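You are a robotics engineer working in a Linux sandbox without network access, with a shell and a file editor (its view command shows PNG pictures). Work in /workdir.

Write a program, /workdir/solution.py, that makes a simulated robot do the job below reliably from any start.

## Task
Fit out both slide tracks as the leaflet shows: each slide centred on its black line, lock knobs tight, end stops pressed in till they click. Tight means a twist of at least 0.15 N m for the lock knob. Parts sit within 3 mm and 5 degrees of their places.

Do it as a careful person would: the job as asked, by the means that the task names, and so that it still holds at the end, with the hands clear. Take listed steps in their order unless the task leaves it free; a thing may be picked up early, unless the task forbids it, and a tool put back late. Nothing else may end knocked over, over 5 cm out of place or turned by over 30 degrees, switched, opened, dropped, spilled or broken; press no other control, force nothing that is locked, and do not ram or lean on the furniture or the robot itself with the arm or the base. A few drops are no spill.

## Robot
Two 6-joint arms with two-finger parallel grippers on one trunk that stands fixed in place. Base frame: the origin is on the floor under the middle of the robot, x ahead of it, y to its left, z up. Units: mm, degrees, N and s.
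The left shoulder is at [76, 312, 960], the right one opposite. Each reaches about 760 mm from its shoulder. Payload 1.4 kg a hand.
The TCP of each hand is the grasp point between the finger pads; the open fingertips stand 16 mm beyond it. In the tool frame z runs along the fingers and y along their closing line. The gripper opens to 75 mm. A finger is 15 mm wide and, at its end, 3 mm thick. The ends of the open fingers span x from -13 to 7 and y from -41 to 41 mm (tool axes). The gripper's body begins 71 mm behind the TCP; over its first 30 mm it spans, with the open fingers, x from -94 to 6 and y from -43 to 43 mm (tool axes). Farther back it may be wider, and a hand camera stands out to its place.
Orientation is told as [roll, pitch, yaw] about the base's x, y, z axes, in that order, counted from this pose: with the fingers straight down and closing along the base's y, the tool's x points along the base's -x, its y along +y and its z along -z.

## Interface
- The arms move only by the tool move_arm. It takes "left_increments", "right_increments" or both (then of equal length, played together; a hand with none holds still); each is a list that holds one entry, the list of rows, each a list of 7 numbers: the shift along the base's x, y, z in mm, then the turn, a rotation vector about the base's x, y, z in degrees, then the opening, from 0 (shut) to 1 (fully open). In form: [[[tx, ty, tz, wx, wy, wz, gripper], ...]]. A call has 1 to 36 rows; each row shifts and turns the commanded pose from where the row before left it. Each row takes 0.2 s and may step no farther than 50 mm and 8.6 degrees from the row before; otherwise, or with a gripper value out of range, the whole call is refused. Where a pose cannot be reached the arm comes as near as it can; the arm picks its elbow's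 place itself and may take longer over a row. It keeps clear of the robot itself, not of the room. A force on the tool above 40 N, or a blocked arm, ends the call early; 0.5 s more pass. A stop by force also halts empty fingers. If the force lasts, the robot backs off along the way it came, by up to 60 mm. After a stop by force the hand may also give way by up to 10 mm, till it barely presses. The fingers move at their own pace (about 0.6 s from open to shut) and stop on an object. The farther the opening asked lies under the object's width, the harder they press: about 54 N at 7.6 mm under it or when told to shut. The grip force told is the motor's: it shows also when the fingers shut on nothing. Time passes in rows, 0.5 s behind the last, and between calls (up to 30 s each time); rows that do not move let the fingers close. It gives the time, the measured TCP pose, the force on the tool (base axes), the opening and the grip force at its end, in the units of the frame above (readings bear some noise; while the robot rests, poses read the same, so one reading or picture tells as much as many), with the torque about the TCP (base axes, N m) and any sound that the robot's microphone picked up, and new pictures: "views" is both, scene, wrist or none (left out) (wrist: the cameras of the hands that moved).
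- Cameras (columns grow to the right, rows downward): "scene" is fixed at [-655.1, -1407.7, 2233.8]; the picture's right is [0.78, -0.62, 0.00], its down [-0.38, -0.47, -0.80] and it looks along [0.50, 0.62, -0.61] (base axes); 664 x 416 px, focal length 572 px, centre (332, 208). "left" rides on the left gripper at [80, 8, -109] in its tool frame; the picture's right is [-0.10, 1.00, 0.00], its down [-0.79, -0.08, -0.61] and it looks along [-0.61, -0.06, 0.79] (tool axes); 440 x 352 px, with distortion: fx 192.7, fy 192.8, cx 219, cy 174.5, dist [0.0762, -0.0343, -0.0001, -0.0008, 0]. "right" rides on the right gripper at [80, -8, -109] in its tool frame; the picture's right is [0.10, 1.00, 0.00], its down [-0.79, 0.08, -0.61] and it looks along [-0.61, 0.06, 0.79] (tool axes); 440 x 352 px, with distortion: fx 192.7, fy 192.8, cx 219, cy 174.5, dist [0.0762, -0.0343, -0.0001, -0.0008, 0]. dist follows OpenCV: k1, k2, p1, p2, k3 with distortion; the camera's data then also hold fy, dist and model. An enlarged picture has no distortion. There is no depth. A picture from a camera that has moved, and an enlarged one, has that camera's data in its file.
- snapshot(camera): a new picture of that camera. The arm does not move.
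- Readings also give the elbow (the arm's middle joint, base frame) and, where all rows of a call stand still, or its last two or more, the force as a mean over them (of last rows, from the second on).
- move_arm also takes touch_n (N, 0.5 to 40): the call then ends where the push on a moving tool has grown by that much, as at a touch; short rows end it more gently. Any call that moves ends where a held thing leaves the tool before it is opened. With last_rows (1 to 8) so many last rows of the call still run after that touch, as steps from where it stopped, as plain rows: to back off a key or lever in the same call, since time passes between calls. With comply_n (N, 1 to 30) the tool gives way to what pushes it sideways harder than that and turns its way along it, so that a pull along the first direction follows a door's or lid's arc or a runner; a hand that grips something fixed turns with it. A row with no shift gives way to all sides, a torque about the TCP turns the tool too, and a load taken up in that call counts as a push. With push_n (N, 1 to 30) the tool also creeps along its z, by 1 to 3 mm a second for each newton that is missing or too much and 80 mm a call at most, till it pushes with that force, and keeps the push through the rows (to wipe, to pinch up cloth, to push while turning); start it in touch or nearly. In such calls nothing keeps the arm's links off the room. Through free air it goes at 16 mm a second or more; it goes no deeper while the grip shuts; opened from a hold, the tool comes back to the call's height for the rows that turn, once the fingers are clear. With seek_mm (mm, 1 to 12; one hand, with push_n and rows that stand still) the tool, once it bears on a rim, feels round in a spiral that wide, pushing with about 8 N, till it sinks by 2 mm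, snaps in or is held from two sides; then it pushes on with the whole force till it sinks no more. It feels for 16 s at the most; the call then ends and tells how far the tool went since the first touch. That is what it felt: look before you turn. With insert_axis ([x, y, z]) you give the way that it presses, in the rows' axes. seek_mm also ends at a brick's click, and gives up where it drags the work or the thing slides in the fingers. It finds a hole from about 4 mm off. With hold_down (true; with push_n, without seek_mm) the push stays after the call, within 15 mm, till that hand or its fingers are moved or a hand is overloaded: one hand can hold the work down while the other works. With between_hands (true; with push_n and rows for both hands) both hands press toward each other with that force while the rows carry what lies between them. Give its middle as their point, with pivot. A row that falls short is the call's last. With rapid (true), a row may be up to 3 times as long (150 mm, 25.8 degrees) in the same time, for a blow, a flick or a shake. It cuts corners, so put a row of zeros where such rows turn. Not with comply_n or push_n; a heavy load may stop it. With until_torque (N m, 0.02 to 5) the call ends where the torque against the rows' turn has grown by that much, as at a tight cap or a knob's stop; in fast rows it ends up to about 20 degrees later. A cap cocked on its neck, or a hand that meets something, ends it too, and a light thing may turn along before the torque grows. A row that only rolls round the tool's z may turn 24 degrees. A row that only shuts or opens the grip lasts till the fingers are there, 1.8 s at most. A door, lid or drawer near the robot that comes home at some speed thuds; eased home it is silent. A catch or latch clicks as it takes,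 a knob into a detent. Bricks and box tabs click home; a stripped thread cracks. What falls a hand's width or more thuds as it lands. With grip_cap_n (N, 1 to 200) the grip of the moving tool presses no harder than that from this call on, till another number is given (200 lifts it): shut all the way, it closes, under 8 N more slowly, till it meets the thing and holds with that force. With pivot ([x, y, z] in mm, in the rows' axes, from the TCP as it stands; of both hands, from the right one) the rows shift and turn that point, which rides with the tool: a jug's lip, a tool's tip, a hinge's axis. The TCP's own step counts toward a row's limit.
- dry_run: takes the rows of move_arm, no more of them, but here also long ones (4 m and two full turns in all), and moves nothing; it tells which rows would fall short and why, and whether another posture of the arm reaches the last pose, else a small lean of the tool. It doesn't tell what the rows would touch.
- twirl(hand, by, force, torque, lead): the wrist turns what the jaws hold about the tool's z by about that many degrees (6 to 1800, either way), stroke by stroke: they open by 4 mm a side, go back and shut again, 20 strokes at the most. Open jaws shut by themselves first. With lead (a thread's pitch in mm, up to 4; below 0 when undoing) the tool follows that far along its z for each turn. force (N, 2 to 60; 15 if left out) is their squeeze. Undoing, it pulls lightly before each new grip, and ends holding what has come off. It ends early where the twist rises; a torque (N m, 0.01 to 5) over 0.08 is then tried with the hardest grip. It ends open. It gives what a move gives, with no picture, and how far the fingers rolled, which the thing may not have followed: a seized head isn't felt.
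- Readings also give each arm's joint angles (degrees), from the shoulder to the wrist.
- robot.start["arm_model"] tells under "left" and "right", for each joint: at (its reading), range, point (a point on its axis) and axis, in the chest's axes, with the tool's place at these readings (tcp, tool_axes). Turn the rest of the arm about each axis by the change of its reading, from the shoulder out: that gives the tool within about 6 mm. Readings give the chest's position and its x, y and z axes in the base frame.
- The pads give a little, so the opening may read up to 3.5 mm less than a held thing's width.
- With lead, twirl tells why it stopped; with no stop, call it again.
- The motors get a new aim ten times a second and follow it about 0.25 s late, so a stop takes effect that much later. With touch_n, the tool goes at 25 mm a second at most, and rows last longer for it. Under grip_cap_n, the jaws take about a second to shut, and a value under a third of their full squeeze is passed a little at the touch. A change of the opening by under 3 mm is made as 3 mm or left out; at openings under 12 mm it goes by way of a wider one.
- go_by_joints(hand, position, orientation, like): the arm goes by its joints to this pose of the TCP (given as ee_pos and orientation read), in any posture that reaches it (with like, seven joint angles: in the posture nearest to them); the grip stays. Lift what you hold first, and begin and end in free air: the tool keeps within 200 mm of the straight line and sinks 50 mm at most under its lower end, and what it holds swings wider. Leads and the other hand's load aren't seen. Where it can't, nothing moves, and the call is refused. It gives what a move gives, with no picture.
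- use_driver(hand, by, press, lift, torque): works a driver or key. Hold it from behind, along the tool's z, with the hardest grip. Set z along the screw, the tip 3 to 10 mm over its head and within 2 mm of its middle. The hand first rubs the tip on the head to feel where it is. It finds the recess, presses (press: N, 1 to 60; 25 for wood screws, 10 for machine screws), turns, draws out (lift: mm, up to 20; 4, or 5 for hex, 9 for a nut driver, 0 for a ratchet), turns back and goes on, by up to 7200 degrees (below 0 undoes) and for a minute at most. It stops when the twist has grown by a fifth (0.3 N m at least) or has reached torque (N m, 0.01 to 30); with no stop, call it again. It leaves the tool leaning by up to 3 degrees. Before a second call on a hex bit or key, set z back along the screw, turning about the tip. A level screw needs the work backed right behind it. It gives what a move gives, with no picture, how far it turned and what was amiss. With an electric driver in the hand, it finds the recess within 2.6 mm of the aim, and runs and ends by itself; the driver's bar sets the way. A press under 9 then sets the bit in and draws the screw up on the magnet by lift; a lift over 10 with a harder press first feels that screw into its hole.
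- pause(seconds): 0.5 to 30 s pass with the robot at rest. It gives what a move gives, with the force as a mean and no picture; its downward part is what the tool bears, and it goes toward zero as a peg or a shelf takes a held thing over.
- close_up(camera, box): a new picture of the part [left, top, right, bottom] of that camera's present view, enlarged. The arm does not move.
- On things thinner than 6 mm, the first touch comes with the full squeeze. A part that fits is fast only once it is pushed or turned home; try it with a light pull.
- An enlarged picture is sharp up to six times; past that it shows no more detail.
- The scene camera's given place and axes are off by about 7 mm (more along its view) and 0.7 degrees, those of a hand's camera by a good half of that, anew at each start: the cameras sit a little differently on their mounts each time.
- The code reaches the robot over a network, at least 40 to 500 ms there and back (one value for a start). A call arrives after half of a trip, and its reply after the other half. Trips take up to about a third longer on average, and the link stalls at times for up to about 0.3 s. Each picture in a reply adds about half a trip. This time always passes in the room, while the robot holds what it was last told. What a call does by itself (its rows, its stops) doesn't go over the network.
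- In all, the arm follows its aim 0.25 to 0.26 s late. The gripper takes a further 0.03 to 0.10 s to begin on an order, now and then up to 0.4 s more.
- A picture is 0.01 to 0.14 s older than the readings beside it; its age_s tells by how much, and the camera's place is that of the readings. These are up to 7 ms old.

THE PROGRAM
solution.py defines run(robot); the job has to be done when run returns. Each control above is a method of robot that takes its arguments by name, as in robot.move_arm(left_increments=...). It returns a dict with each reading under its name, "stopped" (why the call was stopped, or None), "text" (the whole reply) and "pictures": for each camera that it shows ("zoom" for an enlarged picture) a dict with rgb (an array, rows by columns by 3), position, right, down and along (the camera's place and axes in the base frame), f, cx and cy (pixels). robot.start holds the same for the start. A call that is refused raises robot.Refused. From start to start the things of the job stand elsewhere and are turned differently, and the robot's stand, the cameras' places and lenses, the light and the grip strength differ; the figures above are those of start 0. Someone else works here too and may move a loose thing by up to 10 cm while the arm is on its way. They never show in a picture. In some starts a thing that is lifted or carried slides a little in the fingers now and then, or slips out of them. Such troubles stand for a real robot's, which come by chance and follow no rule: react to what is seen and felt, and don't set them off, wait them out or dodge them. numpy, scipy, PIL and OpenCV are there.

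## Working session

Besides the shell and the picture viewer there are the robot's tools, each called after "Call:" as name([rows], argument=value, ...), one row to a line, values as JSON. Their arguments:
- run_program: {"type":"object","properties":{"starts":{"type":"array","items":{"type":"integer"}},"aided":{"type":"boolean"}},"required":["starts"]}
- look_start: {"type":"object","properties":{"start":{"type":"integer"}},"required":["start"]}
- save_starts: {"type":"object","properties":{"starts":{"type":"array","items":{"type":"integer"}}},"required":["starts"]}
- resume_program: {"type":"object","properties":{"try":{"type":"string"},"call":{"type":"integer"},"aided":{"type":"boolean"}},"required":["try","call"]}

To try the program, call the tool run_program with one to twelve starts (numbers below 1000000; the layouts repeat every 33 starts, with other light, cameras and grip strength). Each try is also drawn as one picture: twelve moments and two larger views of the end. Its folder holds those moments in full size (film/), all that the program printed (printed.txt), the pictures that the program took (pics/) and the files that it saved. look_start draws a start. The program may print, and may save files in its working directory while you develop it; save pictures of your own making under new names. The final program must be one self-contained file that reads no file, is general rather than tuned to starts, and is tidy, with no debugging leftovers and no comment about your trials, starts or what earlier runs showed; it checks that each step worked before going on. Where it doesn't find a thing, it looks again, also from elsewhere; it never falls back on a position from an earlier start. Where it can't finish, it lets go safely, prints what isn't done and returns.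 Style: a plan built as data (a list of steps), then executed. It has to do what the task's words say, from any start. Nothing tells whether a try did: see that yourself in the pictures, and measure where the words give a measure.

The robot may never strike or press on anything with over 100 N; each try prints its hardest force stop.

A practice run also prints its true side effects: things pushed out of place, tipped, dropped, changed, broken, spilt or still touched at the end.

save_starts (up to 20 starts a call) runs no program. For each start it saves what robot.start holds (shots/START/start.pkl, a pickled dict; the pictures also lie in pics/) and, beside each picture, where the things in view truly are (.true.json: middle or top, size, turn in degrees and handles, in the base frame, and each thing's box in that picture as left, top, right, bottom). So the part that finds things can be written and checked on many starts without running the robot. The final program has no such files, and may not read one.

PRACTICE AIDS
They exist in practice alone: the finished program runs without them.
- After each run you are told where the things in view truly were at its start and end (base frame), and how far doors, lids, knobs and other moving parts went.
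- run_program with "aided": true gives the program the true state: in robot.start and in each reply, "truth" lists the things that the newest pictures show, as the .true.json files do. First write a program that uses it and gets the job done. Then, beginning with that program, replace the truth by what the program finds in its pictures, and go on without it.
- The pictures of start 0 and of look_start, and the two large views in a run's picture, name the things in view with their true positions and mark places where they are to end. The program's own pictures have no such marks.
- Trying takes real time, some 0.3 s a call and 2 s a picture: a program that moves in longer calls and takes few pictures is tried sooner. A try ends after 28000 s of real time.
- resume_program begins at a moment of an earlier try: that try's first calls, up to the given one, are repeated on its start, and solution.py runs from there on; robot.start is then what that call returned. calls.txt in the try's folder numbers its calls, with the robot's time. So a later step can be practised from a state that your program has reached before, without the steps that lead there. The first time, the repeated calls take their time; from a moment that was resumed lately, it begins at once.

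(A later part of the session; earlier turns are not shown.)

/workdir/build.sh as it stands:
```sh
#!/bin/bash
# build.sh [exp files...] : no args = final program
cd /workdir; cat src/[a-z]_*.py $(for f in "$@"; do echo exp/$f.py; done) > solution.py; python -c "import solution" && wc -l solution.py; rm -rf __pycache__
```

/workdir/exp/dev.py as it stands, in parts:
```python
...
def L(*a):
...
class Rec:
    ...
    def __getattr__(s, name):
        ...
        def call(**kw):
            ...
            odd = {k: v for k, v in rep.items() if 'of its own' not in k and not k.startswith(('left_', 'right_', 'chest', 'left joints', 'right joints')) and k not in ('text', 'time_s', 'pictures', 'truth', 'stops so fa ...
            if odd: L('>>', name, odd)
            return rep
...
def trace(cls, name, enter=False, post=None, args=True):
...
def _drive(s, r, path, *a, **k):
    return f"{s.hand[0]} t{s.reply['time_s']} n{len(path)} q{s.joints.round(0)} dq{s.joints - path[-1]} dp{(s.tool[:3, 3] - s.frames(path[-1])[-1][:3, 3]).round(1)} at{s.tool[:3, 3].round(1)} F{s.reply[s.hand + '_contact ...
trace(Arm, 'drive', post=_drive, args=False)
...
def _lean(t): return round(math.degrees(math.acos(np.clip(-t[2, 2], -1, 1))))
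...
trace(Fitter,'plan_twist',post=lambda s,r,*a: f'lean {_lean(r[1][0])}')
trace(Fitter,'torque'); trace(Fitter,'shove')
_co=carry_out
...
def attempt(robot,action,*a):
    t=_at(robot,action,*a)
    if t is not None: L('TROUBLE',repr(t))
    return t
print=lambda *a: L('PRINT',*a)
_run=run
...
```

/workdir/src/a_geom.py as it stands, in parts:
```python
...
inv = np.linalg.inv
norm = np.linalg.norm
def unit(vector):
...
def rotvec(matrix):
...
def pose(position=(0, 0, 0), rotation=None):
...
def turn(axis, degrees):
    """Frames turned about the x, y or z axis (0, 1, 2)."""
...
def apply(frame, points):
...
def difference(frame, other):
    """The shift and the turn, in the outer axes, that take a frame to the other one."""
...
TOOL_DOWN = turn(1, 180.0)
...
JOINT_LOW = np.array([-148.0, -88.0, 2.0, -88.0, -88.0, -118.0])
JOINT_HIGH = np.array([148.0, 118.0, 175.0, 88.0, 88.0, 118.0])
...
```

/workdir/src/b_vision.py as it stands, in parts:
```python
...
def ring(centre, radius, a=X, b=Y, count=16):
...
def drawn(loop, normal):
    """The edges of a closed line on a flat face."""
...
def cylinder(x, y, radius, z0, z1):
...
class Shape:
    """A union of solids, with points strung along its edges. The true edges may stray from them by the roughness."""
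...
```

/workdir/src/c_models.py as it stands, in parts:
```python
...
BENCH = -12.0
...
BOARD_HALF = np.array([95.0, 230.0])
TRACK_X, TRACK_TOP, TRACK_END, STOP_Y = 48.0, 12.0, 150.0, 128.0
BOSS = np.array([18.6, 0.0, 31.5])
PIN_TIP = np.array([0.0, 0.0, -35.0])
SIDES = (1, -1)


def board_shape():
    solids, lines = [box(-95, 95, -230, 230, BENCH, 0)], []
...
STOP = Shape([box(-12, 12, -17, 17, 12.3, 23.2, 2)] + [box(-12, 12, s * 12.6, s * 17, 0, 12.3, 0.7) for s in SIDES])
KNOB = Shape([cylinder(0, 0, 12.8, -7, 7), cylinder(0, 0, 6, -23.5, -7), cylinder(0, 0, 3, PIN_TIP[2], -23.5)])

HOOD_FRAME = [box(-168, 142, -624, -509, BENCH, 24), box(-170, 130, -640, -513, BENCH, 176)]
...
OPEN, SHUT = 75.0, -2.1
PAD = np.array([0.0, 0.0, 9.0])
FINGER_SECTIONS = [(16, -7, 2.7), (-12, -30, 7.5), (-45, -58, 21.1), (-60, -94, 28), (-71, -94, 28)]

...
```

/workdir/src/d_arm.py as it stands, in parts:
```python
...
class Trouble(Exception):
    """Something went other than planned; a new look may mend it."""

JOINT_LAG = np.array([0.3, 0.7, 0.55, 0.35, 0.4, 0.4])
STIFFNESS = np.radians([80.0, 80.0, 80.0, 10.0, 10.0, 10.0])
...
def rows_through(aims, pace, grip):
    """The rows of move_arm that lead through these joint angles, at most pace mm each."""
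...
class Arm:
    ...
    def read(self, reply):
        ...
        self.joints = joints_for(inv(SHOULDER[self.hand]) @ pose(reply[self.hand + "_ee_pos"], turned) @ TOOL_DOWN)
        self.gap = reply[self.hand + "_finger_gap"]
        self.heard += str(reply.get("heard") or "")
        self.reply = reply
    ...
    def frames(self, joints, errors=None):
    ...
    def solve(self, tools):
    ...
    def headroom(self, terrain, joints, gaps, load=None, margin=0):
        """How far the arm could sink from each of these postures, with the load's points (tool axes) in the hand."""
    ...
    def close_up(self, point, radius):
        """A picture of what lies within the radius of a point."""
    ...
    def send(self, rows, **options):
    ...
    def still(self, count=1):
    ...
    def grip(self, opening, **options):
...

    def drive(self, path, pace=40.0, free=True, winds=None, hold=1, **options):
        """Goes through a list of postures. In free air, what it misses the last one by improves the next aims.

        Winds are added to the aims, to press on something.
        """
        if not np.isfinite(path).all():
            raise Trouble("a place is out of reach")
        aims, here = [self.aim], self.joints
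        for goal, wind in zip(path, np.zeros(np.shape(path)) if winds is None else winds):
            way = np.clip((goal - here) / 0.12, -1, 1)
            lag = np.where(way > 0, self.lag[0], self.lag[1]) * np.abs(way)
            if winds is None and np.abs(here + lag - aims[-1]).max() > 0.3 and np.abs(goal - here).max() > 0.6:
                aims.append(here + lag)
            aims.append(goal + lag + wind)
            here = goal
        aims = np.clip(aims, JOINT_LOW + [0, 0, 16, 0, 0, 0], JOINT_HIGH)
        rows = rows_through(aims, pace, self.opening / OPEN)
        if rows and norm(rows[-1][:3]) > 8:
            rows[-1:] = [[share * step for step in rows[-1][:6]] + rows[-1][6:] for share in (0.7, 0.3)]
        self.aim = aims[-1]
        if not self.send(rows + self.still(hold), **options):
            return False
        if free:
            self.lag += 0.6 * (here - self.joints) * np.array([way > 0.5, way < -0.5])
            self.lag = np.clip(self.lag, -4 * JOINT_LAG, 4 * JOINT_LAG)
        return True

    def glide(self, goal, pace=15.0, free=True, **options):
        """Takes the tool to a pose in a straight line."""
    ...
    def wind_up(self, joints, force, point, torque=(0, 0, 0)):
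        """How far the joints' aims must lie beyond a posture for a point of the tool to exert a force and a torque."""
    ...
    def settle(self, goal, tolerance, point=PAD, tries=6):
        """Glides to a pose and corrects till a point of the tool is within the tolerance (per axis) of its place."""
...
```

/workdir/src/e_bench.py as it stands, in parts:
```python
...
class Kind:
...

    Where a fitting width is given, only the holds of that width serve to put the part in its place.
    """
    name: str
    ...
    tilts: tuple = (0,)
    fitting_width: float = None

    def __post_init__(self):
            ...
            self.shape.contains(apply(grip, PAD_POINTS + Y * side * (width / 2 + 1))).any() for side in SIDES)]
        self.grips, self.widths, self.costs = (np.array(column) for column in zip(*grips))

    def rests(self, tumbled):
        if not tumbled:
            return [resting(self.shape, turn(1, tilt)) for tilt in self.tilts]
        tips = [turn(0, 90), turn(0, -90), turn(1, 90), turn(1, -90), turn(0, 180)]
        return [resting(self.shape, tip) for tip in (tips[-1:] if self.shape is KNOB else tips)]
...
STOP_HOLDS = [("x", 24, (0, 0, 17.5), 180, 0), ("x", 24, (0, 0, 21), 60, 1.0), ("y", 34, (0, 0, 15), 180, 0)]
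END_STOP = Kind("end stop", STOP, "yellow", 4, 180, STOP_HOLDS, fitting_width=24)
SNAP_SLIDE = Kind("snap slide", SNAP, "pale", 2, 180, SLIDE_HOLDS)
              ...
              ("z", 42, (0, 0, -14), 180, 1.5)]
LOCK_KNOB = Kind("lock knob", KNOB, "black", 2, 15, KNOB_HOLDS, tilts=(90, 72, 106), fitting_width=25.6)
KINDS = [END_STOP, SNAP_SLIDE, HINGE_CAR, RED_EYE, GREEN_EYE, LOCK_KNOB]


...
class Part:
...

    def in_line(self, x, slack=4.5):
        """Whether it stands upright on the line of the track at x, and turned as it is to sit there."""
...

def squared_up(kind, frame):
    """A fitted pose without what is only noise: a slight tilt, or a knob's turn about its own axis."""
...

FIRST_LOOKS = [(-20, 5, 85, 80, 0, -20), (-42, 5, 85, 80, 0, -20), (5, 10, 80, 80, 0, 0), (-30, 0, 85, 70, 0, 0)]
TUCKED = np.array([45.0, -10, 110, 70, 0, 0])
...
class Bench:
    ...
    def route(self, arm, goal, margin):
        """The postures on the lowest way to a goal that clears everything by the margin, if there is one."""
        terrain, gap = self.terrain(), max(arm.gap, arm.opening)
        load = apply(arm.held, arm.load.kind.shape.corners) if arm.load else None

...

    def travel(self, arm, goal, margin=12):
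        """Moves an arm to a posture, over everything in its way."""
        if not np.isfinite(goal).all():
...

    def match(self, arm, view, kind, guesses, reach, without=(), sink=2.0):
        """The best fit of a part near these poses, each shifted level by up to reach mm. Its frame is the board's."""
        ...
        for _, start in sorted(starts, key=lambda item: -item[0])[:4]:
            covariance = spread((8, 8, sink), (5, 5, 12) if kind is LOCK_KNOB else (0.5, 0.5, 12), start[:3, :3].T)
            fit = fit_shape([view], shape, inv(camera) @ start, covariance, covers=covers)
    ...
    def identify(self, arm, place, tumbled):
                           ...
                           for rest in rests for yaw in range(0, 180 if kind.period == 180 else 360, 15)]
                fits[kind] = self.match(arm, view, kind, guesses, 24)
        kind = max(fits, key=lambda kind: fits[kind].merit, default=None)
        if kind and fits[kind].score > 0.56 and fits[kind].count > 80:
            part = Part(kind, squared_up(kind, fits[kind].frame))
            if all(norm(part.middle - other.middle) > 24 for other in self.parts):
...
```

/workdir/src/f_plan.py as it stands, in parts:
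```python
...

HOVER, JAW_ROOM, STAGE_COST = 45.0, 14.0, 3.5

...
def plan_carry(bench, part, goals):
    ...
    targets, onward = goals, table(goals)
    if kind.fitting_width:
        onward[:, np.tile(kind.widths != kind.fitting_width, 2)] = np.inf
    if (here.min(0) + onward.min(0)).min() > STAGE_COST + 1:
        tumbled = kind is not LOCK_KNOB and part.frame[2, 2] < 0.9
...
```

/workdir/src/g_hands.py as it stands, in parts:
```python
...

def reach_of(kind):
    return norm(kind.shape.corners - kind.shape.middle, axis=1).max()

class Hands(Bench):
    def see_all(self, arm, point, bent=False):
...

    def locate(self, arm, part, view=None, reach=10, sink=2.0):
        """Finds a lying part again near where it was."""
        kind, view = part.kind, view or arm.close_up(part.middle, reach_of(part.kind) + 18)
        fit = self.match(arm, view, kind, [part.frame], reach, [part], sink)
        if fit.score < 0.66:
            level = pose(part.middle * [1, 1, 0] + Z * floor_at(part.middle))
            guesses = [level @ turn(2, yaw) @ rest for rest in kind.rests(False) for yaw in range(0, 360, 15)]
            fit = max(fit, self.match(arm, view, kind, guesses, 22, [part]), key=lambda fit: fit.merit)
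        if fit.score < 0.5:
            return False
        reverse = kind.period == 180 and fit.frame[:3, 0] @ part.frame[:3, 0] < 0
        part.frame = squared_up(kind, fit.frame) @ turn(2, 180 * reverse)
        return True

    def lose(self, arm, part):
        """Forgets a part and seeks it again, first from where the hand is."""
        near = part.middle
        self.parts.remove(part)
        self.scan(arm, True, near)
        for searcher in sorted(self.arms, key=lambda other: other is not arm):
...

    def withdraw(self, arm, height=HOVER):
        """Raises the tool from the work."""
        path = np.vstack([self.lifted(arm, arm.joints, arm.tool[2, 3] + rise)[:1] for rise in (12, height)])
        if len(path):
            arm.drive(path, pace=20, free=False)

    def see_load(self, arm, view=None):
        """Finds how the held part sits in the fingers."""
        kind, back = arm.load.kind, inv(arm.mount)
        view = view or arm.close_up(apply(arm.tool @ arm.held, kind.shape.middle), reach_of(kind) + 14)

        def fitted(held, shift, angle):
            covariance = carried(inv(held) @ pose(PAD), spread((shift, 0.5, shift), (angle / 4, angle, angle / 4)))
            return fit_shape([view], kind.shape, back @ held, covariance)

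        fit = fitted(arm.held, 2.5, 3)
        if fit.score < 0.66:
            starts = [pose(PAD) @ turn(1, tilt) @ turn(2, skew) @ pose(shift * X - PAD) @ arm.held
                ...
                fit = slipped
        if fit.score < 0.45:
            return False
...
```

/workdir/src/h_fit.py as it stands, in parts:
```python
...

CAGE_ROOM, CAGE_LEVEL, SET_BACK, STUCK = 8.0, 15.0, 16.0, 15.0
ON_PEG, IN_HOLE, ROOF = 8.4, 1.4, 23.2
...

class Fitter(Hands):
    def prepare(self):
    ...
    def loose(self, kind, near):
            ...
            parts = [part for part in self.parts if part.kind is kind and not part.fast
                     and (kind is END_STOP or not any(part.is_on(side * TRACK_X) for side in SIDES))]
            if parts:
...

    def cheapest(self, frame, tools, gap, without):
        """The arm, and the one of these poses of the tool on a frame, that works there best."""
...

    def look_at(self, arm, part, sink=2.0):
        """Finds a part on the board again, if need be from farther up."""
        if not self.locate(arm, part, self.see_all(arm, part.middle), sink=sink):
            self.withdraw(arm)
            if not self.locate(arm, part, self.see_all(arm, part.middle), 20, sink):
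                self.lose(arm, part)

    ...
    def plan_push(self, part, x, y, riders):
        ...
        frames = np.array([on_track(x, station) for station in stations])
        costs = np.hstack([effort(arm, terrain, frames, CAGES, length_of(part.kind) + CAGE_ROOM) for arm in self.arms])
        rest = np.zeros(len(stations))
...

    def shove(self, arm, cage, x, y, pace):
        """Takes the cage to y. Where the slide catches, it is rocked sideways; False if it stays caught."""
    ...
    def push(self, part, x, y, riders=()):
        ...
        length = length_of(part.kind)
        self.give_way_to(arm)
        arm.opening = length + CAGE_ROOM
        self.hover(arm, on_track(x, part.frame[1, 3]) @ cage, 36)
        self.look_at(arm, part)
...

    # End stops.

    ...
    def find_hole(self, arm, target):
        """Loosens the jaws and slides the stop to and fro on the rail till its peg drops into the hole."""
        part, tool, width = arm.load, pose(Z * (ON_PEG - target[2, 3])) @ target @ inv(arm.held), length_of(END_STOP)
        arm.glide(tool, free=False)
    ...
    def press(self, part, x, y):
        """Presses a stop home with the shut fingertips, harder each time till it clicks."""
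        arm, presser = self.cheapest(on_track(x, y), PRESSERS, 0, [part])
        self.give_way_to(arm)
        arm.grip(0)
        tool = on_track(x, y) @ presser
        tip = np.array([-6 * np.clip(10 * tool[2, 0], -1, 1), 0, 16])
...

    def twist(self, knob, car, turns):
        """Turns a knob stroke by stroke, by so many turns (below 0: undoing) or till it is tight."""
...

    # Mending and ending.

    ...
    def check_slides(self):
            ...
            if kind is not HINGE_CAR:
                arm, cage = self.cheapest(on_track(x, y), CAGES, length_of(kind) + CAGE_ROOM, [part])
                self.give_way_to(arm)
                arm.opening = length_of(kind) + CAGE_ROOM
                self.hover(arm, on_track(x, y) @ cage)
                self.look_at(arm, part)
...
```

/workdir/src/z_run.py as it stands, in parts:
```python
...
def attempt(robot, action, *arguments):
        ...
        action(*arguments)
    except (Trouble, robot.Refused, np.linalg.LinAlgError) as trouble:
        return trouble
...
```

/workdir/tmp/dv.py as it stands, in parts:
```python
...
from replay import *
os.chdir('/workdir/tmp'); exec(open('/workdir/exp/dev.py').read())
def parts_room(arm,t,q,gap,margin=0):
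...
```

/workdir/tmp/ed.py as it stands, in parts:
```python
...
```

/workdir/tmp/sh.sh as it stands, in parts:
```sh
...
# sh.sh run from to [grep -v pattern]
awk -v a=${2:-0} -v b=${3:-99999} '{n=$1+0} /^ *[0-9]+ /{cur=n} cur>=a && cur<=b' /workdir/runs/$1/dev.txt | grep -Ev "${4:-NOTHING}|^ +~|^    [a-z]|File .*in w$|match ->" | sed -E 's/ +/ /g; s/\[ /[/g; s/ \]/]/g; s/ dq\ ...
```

```bash
cd /workdir && python - <<'E'
exec(open('/workdir/tmp/ed.py').read())
# ---- models
sub('c','''KNOB = Shape([cylinder(0, 0, 12.8, -7, 7), cylinder(0, 0, 6, -23.5, -7), cylinder(0, 0, 3, PIN_TIP[2], -23.5)])
''','''KNOB = Shape([cylinder(0, 0, 12.35, -7, 7), cylinder(0, 0, 6, -23.5, -7), cylinder(0, 0, 3, PIN_TIP[2], -23.5)],
             drawn(ring((0, 0, 7), 5), Z), roughness=0.75)
''')
sub('c','''PIN_TIP = np.array([0.0, 0.0, -35.0])
SIDES = (1, -1)
''','''PIN_TIP = np.array([0.0, 0.0, -35.0])
PIN_FREE, THREAD_LENGTH = 6.5, 6.0
KNOB_HOME = BOSS[2] - PIN_TIP[2] - PIN_FREE - THREAD_LENGTH
SIDES = (1, -1)
''')
sub('c','''PAD = np.array([0.0, 0.0, 9.0])
''','''PAD, LENS = np.array([0.0, 0.0, 9.0]), np.array([80.0, 0.0, -109.0])
''')
# ---- arm
sub('d',"JOINT_LAG = np.array([0.3, 0.7, 0.55, 0.35, 0.4, 0.4])","JOINT_LAG = np.array([0.25, 0.8, 0.6, 0.45, 0.35, 0.35])")
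between('d',"    def drive(self","    def glide(self",'''    def drive(self, path, pace=40.0, free=True, winds=None, hold=1, **options):
        """Goes through a list of postures, and in free air learns how far each joint stays behind its aim.

        Winds are added to the aims, to press on something.
        """
        if not np.isfinite(path).all():
            raise Trouble("a place is out of reach")
        aims, here, start = [self.aim], self.joints, self.joints
        for goal, wind in zip(path, np.zeros(np.shape(path)) if winds is None else winds):
            step = goal - here
            lag = self.lag.mean(0) + (self.lag[0] - self.lag[1]) / 2 * np.clip(step / 0.12, -1, 1)
            if winds is None and np.abs(here + lag - aims[-1]).max() > 0.3 and np.abs(step).max() > 0.6:
                aims.append(here + lag)
            aims.append(goal + lag + wind)
            here = goal
        aims = np.clip(aims, JOINT_LOW + [0, 0, 16, 0, 0, 0], JOINT_HIGH)
        rows = rows_through(aims, pace, self.opening / OPEN)
        if rows and norm(rows[-1][:3]) > 4 and winds is None:
            rows[-1:] = [[share * step for step in rows[-1][:6]] + rows[-1][6:] for share in (0.55, 0.3, 0.15)]
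        self.aim = aims[-1]
        if not self.send(rows + self.still(hold), **options):
            return False
        if free:
            moved = np.array([np.minimum(way * step, way * (self.joints - start)) > 0.5 for way in SIDES])
            self.lag += 0.15 * moved * np.clip(self.aim - self.joints - self.lag, -1, 1)
        return True

''')
# ---- kinds
sub('e','''    Where a fitting width is given, only the holds of that width serve to put the part in its place.
''','''    Serves tells by a grip and its width whether the part can be put in its place with it.
''')
sub('e',"    fitting_width: float = None\n","    serves: object = lambda grip, width: True\n")
sub('e','''        self.grips, self.widths, self.costs = (np.array(column) for column in zip(*grips))
''','''        self.grips, self.widths, self.costs = (np.array(column) for column in zip(*grips))
        self.serving = np.array([self.serves(grip, width) for grip, width, _ in grips])
        self.length = float(np.ptp(self.shape.corners[:, 0]))
        self.radius = float(norm(self.shape.corners - self.shape.middle, axis=1).max())
        self.least_score = 0.56 + 0.2 * self.shape.roughness
''')
sub('e',"STOP_HOLDS, fitting_width=24)","STOP_HOLDS, serves=lambda grip, width: width == 24)")
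sub('e','''LOCK_KNOB = Kind("lock knob", KNOB, "black", 2, 15, KNOB_HOLDS, tilts=(90, 72, 106), fitting_width=25.6)
''','''LOCK_KNOB = Kind("lock knob", KNOB, "black", 2, 15, KNOB_HOLDS, tilts=(90, 72, 106),
                 serves=lambda grip, width: width == 25.6 and unit(apply(grip, LENS))[2] < 0.87)
''')
between('e',"    def in_line(self","def squared_up",'''    def in_line(self, x, slack=4.5, skew=10):
        """Whether it stands upright on the line of the track at x, and turned as it is to sit there."""
        along = -self.frame[1, 0] if self.kind.period == 360 else abs(self.frame[1, 0])
        turned = along < math.cos(math.radians(skew)) and self.kind is not LOCK_KNOB
        return abs(self.frame[0, 3] - x) < slack and self.frame[2, 2] > 0.985 and not turned

    def is_on(self, x):
        """Whether it sits on the track at x, if only with its end; or, if it is a knob, in a boss there."""
        level = KNOB_HOME + THREAD_LENGTH / 2 if self.kind is LOCK_KNOB else 0
        engaged = abs(self.frame[1, 3]) < TRACK_END + self.kind.length / 2 - 2
        return engaged and self.in_line(x, 6, 18) and abs(self.frame[2, 3] - level) < (7 if level else 5)

    @property
    def fitted(self):
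        return any(self.is_on(side * TRACK_X) for side in SIDES)


def on_track(x, y, z=0.0):
    """The pose of a slide or stop on a track; a hinge car then has its ears toward the lettering."""
    return pose([x, y, z]) @ turn(2, -90)


def floor_at(point):
    return 0.0 if (np.abs(point[:2]) < BOARD_HALF).all() else BENCH


''')
sub('e','''        terrain, gap = self.terrain(), max(arm.gap, arm.opening)
''','''        terrain, gap = self.terrain(), arm.gap
''')
sub('e','''    def travel(self, arm, goal, margin=12):
''','''    def withdraw(self, arm, height=HOVER):
        """Raises the tool from the work. False if something holds it back."""
        path = np.vstack([self.lifted(arm, arm.joints, arm.tool[2, 3] + rise)[:1] for rise in (min(12, height / 2), height)])
        return not len(path) or arm.drive(path, pace=20, free=False) and arm.frames(path[-1])[-1][2, 3] - arm.tool[2, 3] < 15

    def take_up(self, arm, opening):
        """Makes an arm the working one and sets its empty jaws, above anything that they would meet."""
        self.give_way_to(arm)
        if abs(arm.opening - opening) > 0.5:
            gaps = np.linspace(arm.gap, opening, 8)
            room = arm.headroom(self.terrain(), np.tile(arm.joints, (len(gaps), 1)), gaps, margin=4).min()
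            if room < 6:
                self.withdraw(arm, 12 - room)
            arm.grip(opening)

    def travel(self, arm, goal, margin=12):
''')
sub('e',"FIRST_LOOKS = [","HOVER = 45.0\nFIRST_LOOKS = [")
sub('e','''            self.give_way_to(arm)
            arm.opening = 0.0
''','''            self.take_up(arm, 0)
''')
sub('e','''    def match(self, arm, view, kind''','''    def seats(self, kind, near, radius):
        """The poses near a place in which a part of this kind can sit on a track or in a boss."""
        if kind is LOCK_KNOB:
            seats = [pose([*apply(car.frame, BOSS)[:2], KNOB_HOME + rise]) for car in self.parts
                     if car.kind is HINGE_CAR and car.fitted for rise in (0, THREAD_LENGTH)]
        else:
            places = itertools.product((STOP_Y, -STOP_Y), (0, 8)) if kind is END_STOP else zip(range(-180, 110, 16), [0] * 19)
            seats = [on_track(side * TRACK_X, y, z) for y, z in places for side in SIDES]
        return [seat for seat in seats if norm((seat[:3, 3] - near)[:2]) < radius]

    def match(self, arm, view, kind''')
sub('e','''                fits[kind] = self.match(arm, view, kind, guesses, 24)
        kind = max(fits, key=lambda kind: fits[kind].merit, default=None)
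        if kind and fits[kind].score > 0.56 and fits[kind].count > 80:
''','''                fit = self.match(arm, view, kind, guesses + (self.seats(kind, place, 60) if tumbled else []), 24)
                if fit.score > kind.least_score and fit.count > 80:
                    fits[kind] = fit
        kind = max(fits, key=lambda kind: fits[kind].merit, default=None)
        if kind:
''')
sub('e',"(5, 5, 12) if kind is LOCK_KNOB else","(5, 5, 12) if kind is LOCK_KNOB else")
# ---- plan
sub('f',"HOVER, JAW_ROOM, STAGE_COST = 45.0, 14.0, 3.5","JAW_ROOM, STAGE_COST = 14.0, 3.5")
sub('f','''    if kind.fitting_width:
        onward[:, np.tile(kind.widths != kind.fitting_width, 2)] = np.inf
''','''    onward[:, ~np.tile(kind.serving, 2)] = np.inf
''')
# ---- hands
between('g',"def reach_of","class Hands","")
between('g',"    def locate(self","    def lose(self",'''    def locate(self, arm, part, view=None, reach=10, sink=2.0):
        """Finds a lying part again near where it was."""
        kind, view = part.kind, view or arm.close_up(part.middle, part.kind.radius + 18)
        fit = self.match(arm, view, kind, [part.frame], reach, [part], sink)
        if fit.score < kind.least_score + 0.1:
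            guesses = self.seats(kind, part.middle, 45)
            if not part.fitted or kind in (END_STOP, LOCK_KNOB):
                level = pose(part.middle * [1, 1, 0] + Z * floor_at(part.middle))
                guesses += [level @ turn(2, yaw) @ rest for rest in kind.rests(False) for yaw in range(0, 360, 15)]
            other = self.match(arm, view, kind, guesses, 22, [part])
            if other.score > kind.least_score + 0.04 and other.merit > fit.merit:
                fit = other
        if fit.score < kind.least_score - 0.06:
            return False
        reverse = kind.period == 180 and fit.frame[:3, 0] @ part.frame[:3, 0] < 0
        part.frame = squared_up(kind, fit.frame) @ turn(2, 180 * reverse)
        return True

''')
between('g',"    def withdraw(self","    def see_load","")
sub('g',"reach_of(kind) + 14","kind.radius + 14")
sub('g',"        if fit.score < 0.66:\n            starts","        if fit.score < kind.least_score + 0.1:\n            starts")
sub('g',"        if fit.score < 0.45:","        if fit.score < kind.least_score - 0.1:")
sub('g','''        self.give_way_to(arm)
        arm.opening = carry.opening
''','''        self.take_up(arm, carry.opening)
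''')
sub('g','''        self.withdraw(arm)
        self.check_load(arm)
''','''        if not self.withdraw(arm) and arm.gap > 4:
            arm.glide(tool, free=False)
            self.let_go(arm, carry.opening)
            raise Trouble(f"the {part.kind.name} does not come up")
        self.check_load(arm)
''')
# ---- fit
between('h',"CAGE_ROOM, CAGE_LEVEL","class Fitter",'''CAGE_ROOM, SET_BACK, STUCK = 8.0, 16.0, 13.0
LOW_LEVEL, CAGE_LEVEL, HIGH_LEVEL = 6.0, 14.5, 17.5
ENTERED = -100.0
ON_PEG, IN_HOLE, ROOF = 8.4, 1.4, 23.2
PRESSES = (21, 27, 32, 36)
TWIST_GRIP, TWIST, TIGHT, STEP = 35, 0.3, 0.25, 15


def leaning(lean):
    """The tool with its pads at the origin, closing along y and leaning about y."""
    return turn(1, lean) @ TOOL_DOWN @ pose(-PAD)


def along_track(level):
    """Poses of the tool on a slide or stop that close along the track, the fingers' lowest corner at this level."""
    return np.array([pose(Z * (level + 7 * math.cos(math.radians(lean)) + 6 * abs(math.sin(math.radians(lean)))))
                     @ turn(2, flip) @ leaning(lean) for lean in np.arange(-60, 61, 7.5) for flip in (-90, 90)])


CAGES, PRESSERS = along_track(CAGE_LEVEL), along_track(ROOF + IN_HOLE)
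TWISTS = np.array([pose(Z * 1.5) @ leaning(lean) for lean in range(-50, 51, 5)])


''')
sub('h',"(kind is END_STOP or not any(part.is_on(side * TRACK_X) for side in SIDES))]","(kind is END_STOP or not part.fitted)]")
between('h',"    def cheapest(self","    def look_at",'''    def cheapest(self, frames, tools, gap, part):
        """The arm, and the one of these poses of the tool on a part, that works best along the part's frames."""
        terrain = self.terrain([part])
        costs = np.array([effort(arm, terrain, np.array(frames), tools, gap, 30).max(0) + 0.7 * (arm is not self.busy)
                          for arm in self.arms])
        if not np.isfinite(costs.min()):
            raise Trouble(f"the {part.kind.name} cannot be reached on its track")
        arm, index = np.unravel_index(costs.argmin(), costs.shape)
        return self.arms[arm], tools[index]

''')
sub('h',"CAGES, length_of(part.kind) + CAGE_ROOM) for arm","CAGES, part.kind.length + CAGE_ROOM) for arm")
between('h',"    def shove(self","    # End stops.",'''    def shove(self, arm, goal, pace):
        """Takes the tool along the track. Where the slide catches, it is rocked sideways; False if it stays caught."""
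        for sway in (0, 4, -4, 0):
            arm.glide(pose(X * sway) @ goal, pace=pace, free=False)
            if abs(difference(arm.tool, goal)[1]) < STUCK:
                return True
        return False

    def enter(self, part, x):
        """Pushes a slide onto a track with one finger: low at first, then raised over the track's nose and peg hole.

        The hand is tilted, which keeps the other finger clear above the track.
        """
        half = part.kind.length / 2
        opening = min(2 * half + 28, OPEN)

        def stations():
            behind, nose = part.frame[1, 3] - half - 6, -TRACK_END - 8
            low = [(behind, LOW_LEVEL), (nose, LOW_LEVEL)] if behind < nose - 4 else []
            return [on_track(x, y, z) for y, z in low + [(nose + 1 if low else behind, HIGH_LEVEL), (ENTERED, HIGH_LEVEL)]]

        arm, pusher = self.cheapest(stations(), turn(1, 12) @ pose(-X * opening / 2) @ along_track(0), opening, part)
        self.take_up(arm, opening)
        self.hover(arm, stations()[0] @ pusher, 40)
        self.look_at(arm, part)
        if not (part.is_on(x) or part.in_line(x)):
            raise Replan(f"the {part.kind.name} is not in line with its track")
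        first, *onward = stations()
        arm.glide(pose(Z * 16) @ first @ pusher)
        arm.settle(first @ pusher, (1.5, 2.5, 2), tries=4)
        going = all(self.shove(arm, station @ pusher, 6) for station in onward)
        reached = (arm.tool @ inv(pusher))[1, 3]
        part.frame = on_track(x, reached + half)
        arm.glide(on_track(x, reached - 3, HIGH_LEVEL) @ pusher, free=False)
        self.withdraw(arm)
        self.look_at(arm, part)
        return going

    def push(self, part, x, y, riders=()):
        """Moves a slide along a track toward y between loosely open jaws, as far as one arm does well."""
        arm, cage, end = self.plan_push(part, x, y, list(riders))
        self.take_up(arm, part.kind.length + CAGE_ROOM)
        self.hover(arm, on_track(x, part.frame[1, 3]) @ cage, 52 if riders else 36)
        self.look_at(arm, part)
        if not part.is_on(x):
            raise Replan(f"the {part.kind.name} is not on its track")
        at = part.frame[1, 3]
        arm.glide(pose(Z * 14) @ on_track(x, at) @ cage)
        arm.settle(on_track(x, at) @ cage, (2, 2, 1.2), tries=4)
        lead = math.copysign(CAGE_ROOM / 2 - 0.8, end - at)
        going = all(self.shove(arm, on_track(x, station + lead) @ cage, 15)
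                    for station in np.linspace(at, end, int(abs(end - at) / 70) + 2)[1:])
        for _ in range(7):
            part.frame = on_track(x, apply(arm.tool, PAD)[1] - math.copysign(CAGE_ROOM / 2, lead))
            with self.look_in_touch(arm, part.middle) as view:
                seen = self.locate(arm, part, view)
            miss, moved, at = end - part.frame[1, 3], abs(part.frame[1, 3] - at) > 0.5, part.frame[1, 3]
            if not (seen and going and end == y and 0.7 < abs(miss) < STUCK):
                break
            more = 0.9 * miss if moved else math.copysign(max(abs(miss), 2), miss)
            lead = lead + more if miss * lead > 0 else math.copysign(CAGE_ROOM / 2, miss)
            going = self.shove(arm, on_track(x, end + lead) @ cage, 3)
        arm.glide(on_track(x, part.frame[1, 3]) @ cage, free=False)
        for rider in riders:
            rider.frame[:2, 3] = apply(part.frame, BOSS)[:2]
        self.withdraw(arm, 60 if riders else HOVER)
        self.look_at(arm, part)
        return going

    def centre(self, part, x, y, riders=(), tolerance=1.3):
        for _ in range(6):
            if abs(part.frame[1, 3] - y) < tolerance:
                return
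            outside = part.frame[1, 3] - part.kind.length / 2 < ENTERED - 15
            if not (self.enter(part, x) if outside else self.push(part, x, y, riders)):
                raise Trouble(f"the {part.kind.name} is caught on its way")
        raise Trouble(f"the {part.kind.name} does not come to rest on its line")

    def fit_slide(self, kind, x, y):
        start = on_track(x, -TRACK_END - SET_BACK - kind.length / 2)
        part = self.seated(kind, x, y) or self.loose(kind, start)
        if not part.is_on(x):
            self.put_down(*self.fetch(part, start), tolerance=1.2)
            if not part.in_line(x, 3.0):
                raise Replan(f"the {kind.name} does not stand in line with its track")
        self.centre(part, x, y)

''')
sub('h',"length_of(END_STOP)","END_STOP.length")
sub('h','''        arm, presser = self.cheapest(on_track(x, y), PRESSERS, 0, [part])
        self.give_way_to(arm)
        arm.grip(0)
''','''        arm, presser = self.cheapest([on_track(x, y)], PRESSERS, 0, part)
        self.take_up(arm, 0)
''')
between('h',"    def twist(self","    # Mending and ending.",'''    def twist(self, knob, car, strokes):
        """Turns a knob by so many strokes (below 0: undoing), or till it is tight."""
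        knob.frame = pose(knob.frame[:3, 3])
        arm, stroke = self.plan_twist(knob)
        stroke, middle, opening = stroke[::np.sign(strokes)], len(stroke) // 2, 40
        self.take_up(arm, opening)
        tool = knob.frame @ stroke[middle]
        self.travel(arm, self.lifted(arm, arm.solve(tool), tool[2, 3] + 30)[0])
        self.look_at_knob(arm, knob, car)
        arm.glide(knob.frame @ stroke[middle])
        knob.fast, back = False, stroke[middle::-1]
        for _ in range(abs(strokes)):
            arm.drive(arm.solve(knob.frame @ back), pace=25)
            if norm(apply(arm.tool, PAD) - apply(knob.frame @ stroke[0], PAD)) > 3:
                arm.settle(knob.frame @ stroke[0], 2.0, tries=3)
            arm.grip(0, grip_cap_n=TWIST_GRIP)
            if arm.gap < 20:
                raise Trouble("the fingers did not shut on the lock knob")
            if strokes < 0:
                arm.drive(arm.solve(knob.frame @ stroke[1:]), 15.5, False)
            elif not arm.drive(arm.solve(knob.frame @ stroke[1:]), 15.5, False, until_torque=0.2) or arm.torque > TIGHT:
                knob.fast = self.tighten(arm)
            arm.grip(opening, grip_cap_n=200)
            if knob.fast:
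                break
            back = stroke[np.argmin([norm(rotvec(inv(step) @ arm.tool)) for step in stroke])::-1]
        self.withdraw(arm, 30)
        self.look_at_knob(arm, knob, car)

    def look_at_knob(self, arm, knob, car):
        """Finds a car again and the height of the knob in its boss."""
        view = self.see_all(arm, apply(car.frame, BOSS))
        if not self.locate(arm, car, view):
            self.look_at(arm, car)
            view = arm.close_up(knob.middle, 50)
        over_boss = apply(on_track(TRACK_X * np.sign(car.frame[0, 3]), car.frame[1, 3]), BOSS)[:2]
        knob.frame[:2, 3] = over_boss
        if not self.locate(arm, knob, view, sink=4):
            self.look_at(arm, knob, sink=4)
        if not knob.fitted:
            raise Replan("the lock knob does not stand in its boss")
        knob.frame = pose([*over_boss, np.clip(knob.frame[2, 3], KNOB_HOME, KNOB_HOME + THREAD_LENGTH)])

    def tighten(self, arm):
        """Twists the gripped knob firmly; True if it holds against that, twice, without turning on."""
        for _ in range(2):
            before, joints = arm.tool, arm.joints
            goal = arm.solve(pose(apply(before, PAD)) @ turn(2, -3) @ pose(-apply(before, PAD)) @ before)
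            arm.drive([goal], 15, False, [arm.wind_up(joints, 0 * Z, PAD, -TWIST * Z)], hold=3)
            if arm.gap < 20 or arm.torque < TIGHT:
                return False
        return True

    def fit_knob(self, x):
        """Screws a knob in. Turning drags the car, so the car is centred again before the knob locks it."""
        car = self.seated(HINGE_CAR, x, 0)
        if not car:
            raise Trouble("the hinge car is not on its track")
        if not self.seated(LOCK_KNOB, x, 0):
            self.insert(self.loose(LOCK_KNOB, car.frame), car)
        knob = self.seated(LOCK_KNOB, x, 0)
        if not knob:
            raise Replan("the lock knob does not stand in its boss")
        for _ in range(10):
            deep = knob.frame[2, 3] < KNOB_HOME + THREAD_LENGTH / 2
            if knob.fast and deep and abs(car.frame[1, 3]) < 1.8:
                return
            if knob.fast:
                self.twist(knob, car, -1)
            self.centre(car, x, 0, [knob], 1.3 if deep else 5)
            self.twist(knob, car, 4)
        raise Trouble("the lock knob does not lock its car on the line")

''')
sub('h','''                arm, cage = self.cheapest(on_track(x, y), CAGES, length_of(kind) + CAGE_ROOM, [part])
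                self.give_way_to(arm)
                arm.opening = length_of(kind) + CAGE_ROOM
''','''                arm, cage = self.cheapest([on_track(x, y)], CAGES, kind.length + CAGE_ROOM, part)
                self.take_up(arm, kind.length + CAGE_ROOM)
''')
sub('d','''        self.gap = reply[self.hand + "_finger_gap"]
''','''        self.gap, self.torque = reply[self.hand + "_finger_gap"], reply[self.hand + "_torque"][2]
''')
sub('z',"(Trouble, robot.Refused, np.linalg.LinAlgError)","(Trouble, robot.Refused, ValueError, IndexError)")
sub('/workdir/exp/dev.py',"trace(Fitter,'torque'); trace(Fitter,'shove')","trace(Fitter,'enter',True); trace(Fitter,'cheapest',args=False,post=lambda s,r,*a: f'lean {_lean(r[1])}')")
sub('/workdir/exp/dev.py',"    if t is not None: L('TROUBLE',repr(t))","    if t is not None: L('TROUBLE',repr(t)[:110],'' if isinstance(t,Trouble) else ''.join(traceback.format_exception(t)))")
sub('/workdir/exp/dev.py',"print=lambda *a: L('PRINT',*a)","print=lambda *a: None if a[0].startswith('Trouble') else L('PRINT',*a)")
sub('/workdir/exp/dev.py',"gap{s.gap}\"","gap{s.gap} T{s.torque}\"")
sub('/workdir/exp/dev.py',"if odd: L('>>', name, odd)","if odd: L('>>', str({k: v for k, v in odd.items() if not k.startswith('stopped in')})[:130])")
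E
grep -n "length_of\|reach_of\|THREAD_TURNS\|PITCH" src/*; cat tmp/t1.py; ./build.sh dev
```

```text
exec(open('/workdir/tmp/off.py').read())
def yaws(kind,f): return np.array([f@turn(2,a) for a in range(0,360,kind.period)])
seq=[(END_STOP,48,128),(END_STOP,-48,128),(SNAP_SLIDE,48,75),(SNAP_SLIDE,-48,75),(HINGE_CAR,48,0),(HINGE_CAR,-48,0),(RED_EYE,48,-75),(GREEN_EYE,-48,-75),(LOCK_KNOB,48,0),(LOCK_KNOB,-48,0),(END_STOP,48,-128),(END_STOP,-48,-128)]
for s in [int(a) for a in sys.argv[1:]] or range(20):
    b=offbench(s); out=[]; t0=time.time()
    for kind,x,y in seq:
        part=min((p for p in b.parts if p.kind is kind and p.track is None),key=lambda p:norm(p.middle-(x,y,0)))
        fin=pose([x,y,0])@turn(2,-90)
        if kind is LOCK_KNOB: fin=g=pose([x,-18.6,31.5+35-6])
        elif kind is END_STOP: g=fin
        else: g=pose([x,-166-kind.shape.corners[:,0].max(),0])@turn(2,-90)
        o=kind.name.split()[-1 if kind in(END_STOP,LOCK_KNOB,HINGE_CAR) else 0]+':'
        try:
            for _ in range(6):
                c=plan_carry(b,part,yaws(kind,g)); b.busy=c.arm
                o+=f"{c.arm.hand[0]}{lean(part.frame@c.pick)}>{lean(c.target@c.grip)}"+(f'(w{c.width:.0f}o{c.opening:.0f})' if kind is LOCK_KNOB or abs(c.opening-c.width-14)>1.5 else '')+','
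                part.frame=c.target
                if c.final: break
        except Trouble as e: o+='!!'+str(e)[-12:].upper()
        part.frame=fin; part.track=x; out.append(o.rstrip(','))
    print(s,round(time.time()-t0),' '.join(out),flush=True)
2093 solution.py
```

```bash
cd /workdir/tmp && sed -i 's/ and p.track is None/ and not p.fast/; s/part.track=x/part.fast=True/' t1.py && sed -i 's/shunned=\[\]/shunned=[]/' off.py && cat off.py | head -30; (python t1.py 0 1 2 3 4 5 6 7 8 9 > o1.txt 2>&1 & python t1.py 10 11 12 13 14 15 16 17 18 19 > o2.txt 2>&1; wait); cat o1.txt o2.txt | awk '{o=$1" "$2; for(i=3;i<=NF;i++) if($i ~ /knob|!!/ || $(i-1) ~ /!!/) o=o" "$i; print o}'
```

```text
exec(open('/workdir/tmp/lib2.py').read())
TR=pickle.load(open('/workdir/tmp/truth.pkl','rb'))
BC={0:(560,0),1:(560,-50),2:(510,100),3:(510,-100),4:(510,-100),8:(510,-100),16:(510,-100),5:(460,-150),6:(510,0),11:(510,0),7:(510,100),9:(510,100),10:(510,100),12:(460,-50),14:(460,100),15:(460,0),17:(460,0),19:(410,-200),13:(460,50),18:(510,-100)}
class R0: start=pickle.load(open('/workdir/shots/0/start.pkl','rb'))
def offbench(s,bc=None):
    b=Bench(R0); c=np.array([*(bc or BC[s]),752.]); b.deck=pose(-c); c0=np.array([*BC[s],752.])
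    for a in b.arms: a.base=b.deck@SHOULDER[a.hand]
    eyes=[RED_EYE,GREEN_EYE]
    b.leaflet=(LEAFLET,pose([226,0,BENCH]))
    for x in TR[s]:
        n=x['name']; p=np.array(x['centre'])-c0
        if 'leaflet' in n: b.leaflet=(LEAFLET,pose([p[0],p[1],BENCH],rot(Z*(x['yaw']+90))))
        k={'end stop':END_STOP,'snap slide':SNAP_SLIDE,'hinge car':HINGE_CAR,'lock knob':LOCK_KNOB}.get(n)
        if n=='eye slide': k=eyes.pop()
        if k is None: continue
        if k is LOCK_KNOB: f=pose([p[0],p[1],BENCH])@turn(2,x['yaw']-90)@k.rests(False)[0 if x['tilt']>80 else 1]
        else: f=pose([p[0],p[1],BENCH])@turn(2,x['yaw'])
        b.parts.append(Part(k,f))
    return b
def lean(t): return round(math.degrees(math.acos(-t[2,2])))
0 30 knob:l38>38(w42o56),l37>53(w26o40) knob:l45>45(w42o56),l37>53(w26o40)
1 31 knob:l45>45(w26o40),l30>60(w26o40) knob:l38>38(w26o40),l37>53(w26o40)
2 17 knob:l38>38(w42o56),l37>53(w26o40) knob:l23>23(w26o40),l45>45(w26o40)
3 25 knob:l15>0(w26o43),l30>60(w26o40) knob:l38>38(w42o56),l37>53(w26o40)
4 27 knob:l36>53(w26o49),l30>60(w26o40) knob:l0>0(w26o40),l37>53(w26o40)
5 28 knob:l0>0(w42o56),r37>53(w26o40) knob:l23>23(w12o26),l37>53(w26o40)
6 27 knob:l23>23(w42o56),l45>45(w26o40) knob:l30>30(w42o56),l30>60(w26o40)
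7 22 knob:!!OUT OF knob:l52>52(w26o40),l30>60(w26o40)
8 27 knob:!!OUT OF knob:l30>30(w12o26),l37>53(w26o40)
9 19 knob:l0>0(w26o40),l37>53(w26o40) knob:l23>23(w26o40),l30>60(w26o40)
10 18 knob:l23>23(w42o56),l45>45(w26o40) knob:l37>53(w26o40)
11 27 knob:l21>15(w26o43),l30>60(w26o40) knob:l0>0(w26o40),l45>45(w26o40)
12 22 knob:l30>60(w26o49) knob:l23>23(w42o56),l37>53(w26o40)
13 18 knob:l23>23(w26o40),l37>53(w26o40) knob:l37>53(w26o40)
14 19 knob:l30>30(w26o40),l45>45(w26o40) knob:l30>30(w12o26),l45>45(w26o40)
15 24 knob:l0>0(w26o40),l37>53(w26o40) knob:l30>30(w26o40),l30>60(w26o40)
16 23 knob:l23>23(w12o26),l30>60(w26o40) knob:l12>30(w26o40),l37>53(w26o40)
17 21 knob:l30>30(w42o56),l37>53(w26o40) knob:l0>0(w26o40),l37>53(w26o40)
18 21 knob:l52>52(w26o40),l30>60(w26o40) knob:l37>53(w26o40)
19 27 knob:l52>52(w26o40),l30>60(w26o40) knob:l8>8(w26o40),l37>53(w26o40)
```

```bash
cd /workdir && ./build.sh dev
cat > tmp/sum.sh <<'E'
#!/bin/bash
# sum.sh NNN : one compact line per start
for d in $(ls -d /workdir/runs/$1_start* | sort -t t -k3 -n); do
python - $d <<'P'
import sys,re
d=sys.argv[1]; o=[]; step=-1; last=None; n=0
for l in open(d+'/dev.txt'):
    m=re.match(r' *(\d+) +(STEP|TROUBLE|CRASH|END|PRINT|REFUSED|>>) ?(.*)',l)
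    if not m: continue
    c,k,t=m.groups()
    if k=='STEP': step+=1; continue
    if k=='>>':
        if 'snap' in t and 'stopped' not in t or 'torque grew' in t: continue
        t=re.sub(r"stopped in row \d+ \(\w+ hand\): ","",t)[1:58]
    if k=='TROUBLE': t=re.sub(r"^(\w)\w+\(.(the )?",r"\1:",t)[:60].rstrip("')\" ")
    if k=='PRINT': t=t[:30]
    if k=='END': t='END '+t
    if k=='CRASH': t='CRASH'
    if t==last: n+=1; continue
    o.append((f'x{n+1} ' if n else '')+f'[{step}@{c}] {t}'); last=t; n=0
print(d.split('_')[-1],'; '.join(o if len(o)<12 else o[:8]+['...']+o[-2:]))
P
done
E
chmod +x tmp/sum.sh
```

```text
2093 solution.py
```

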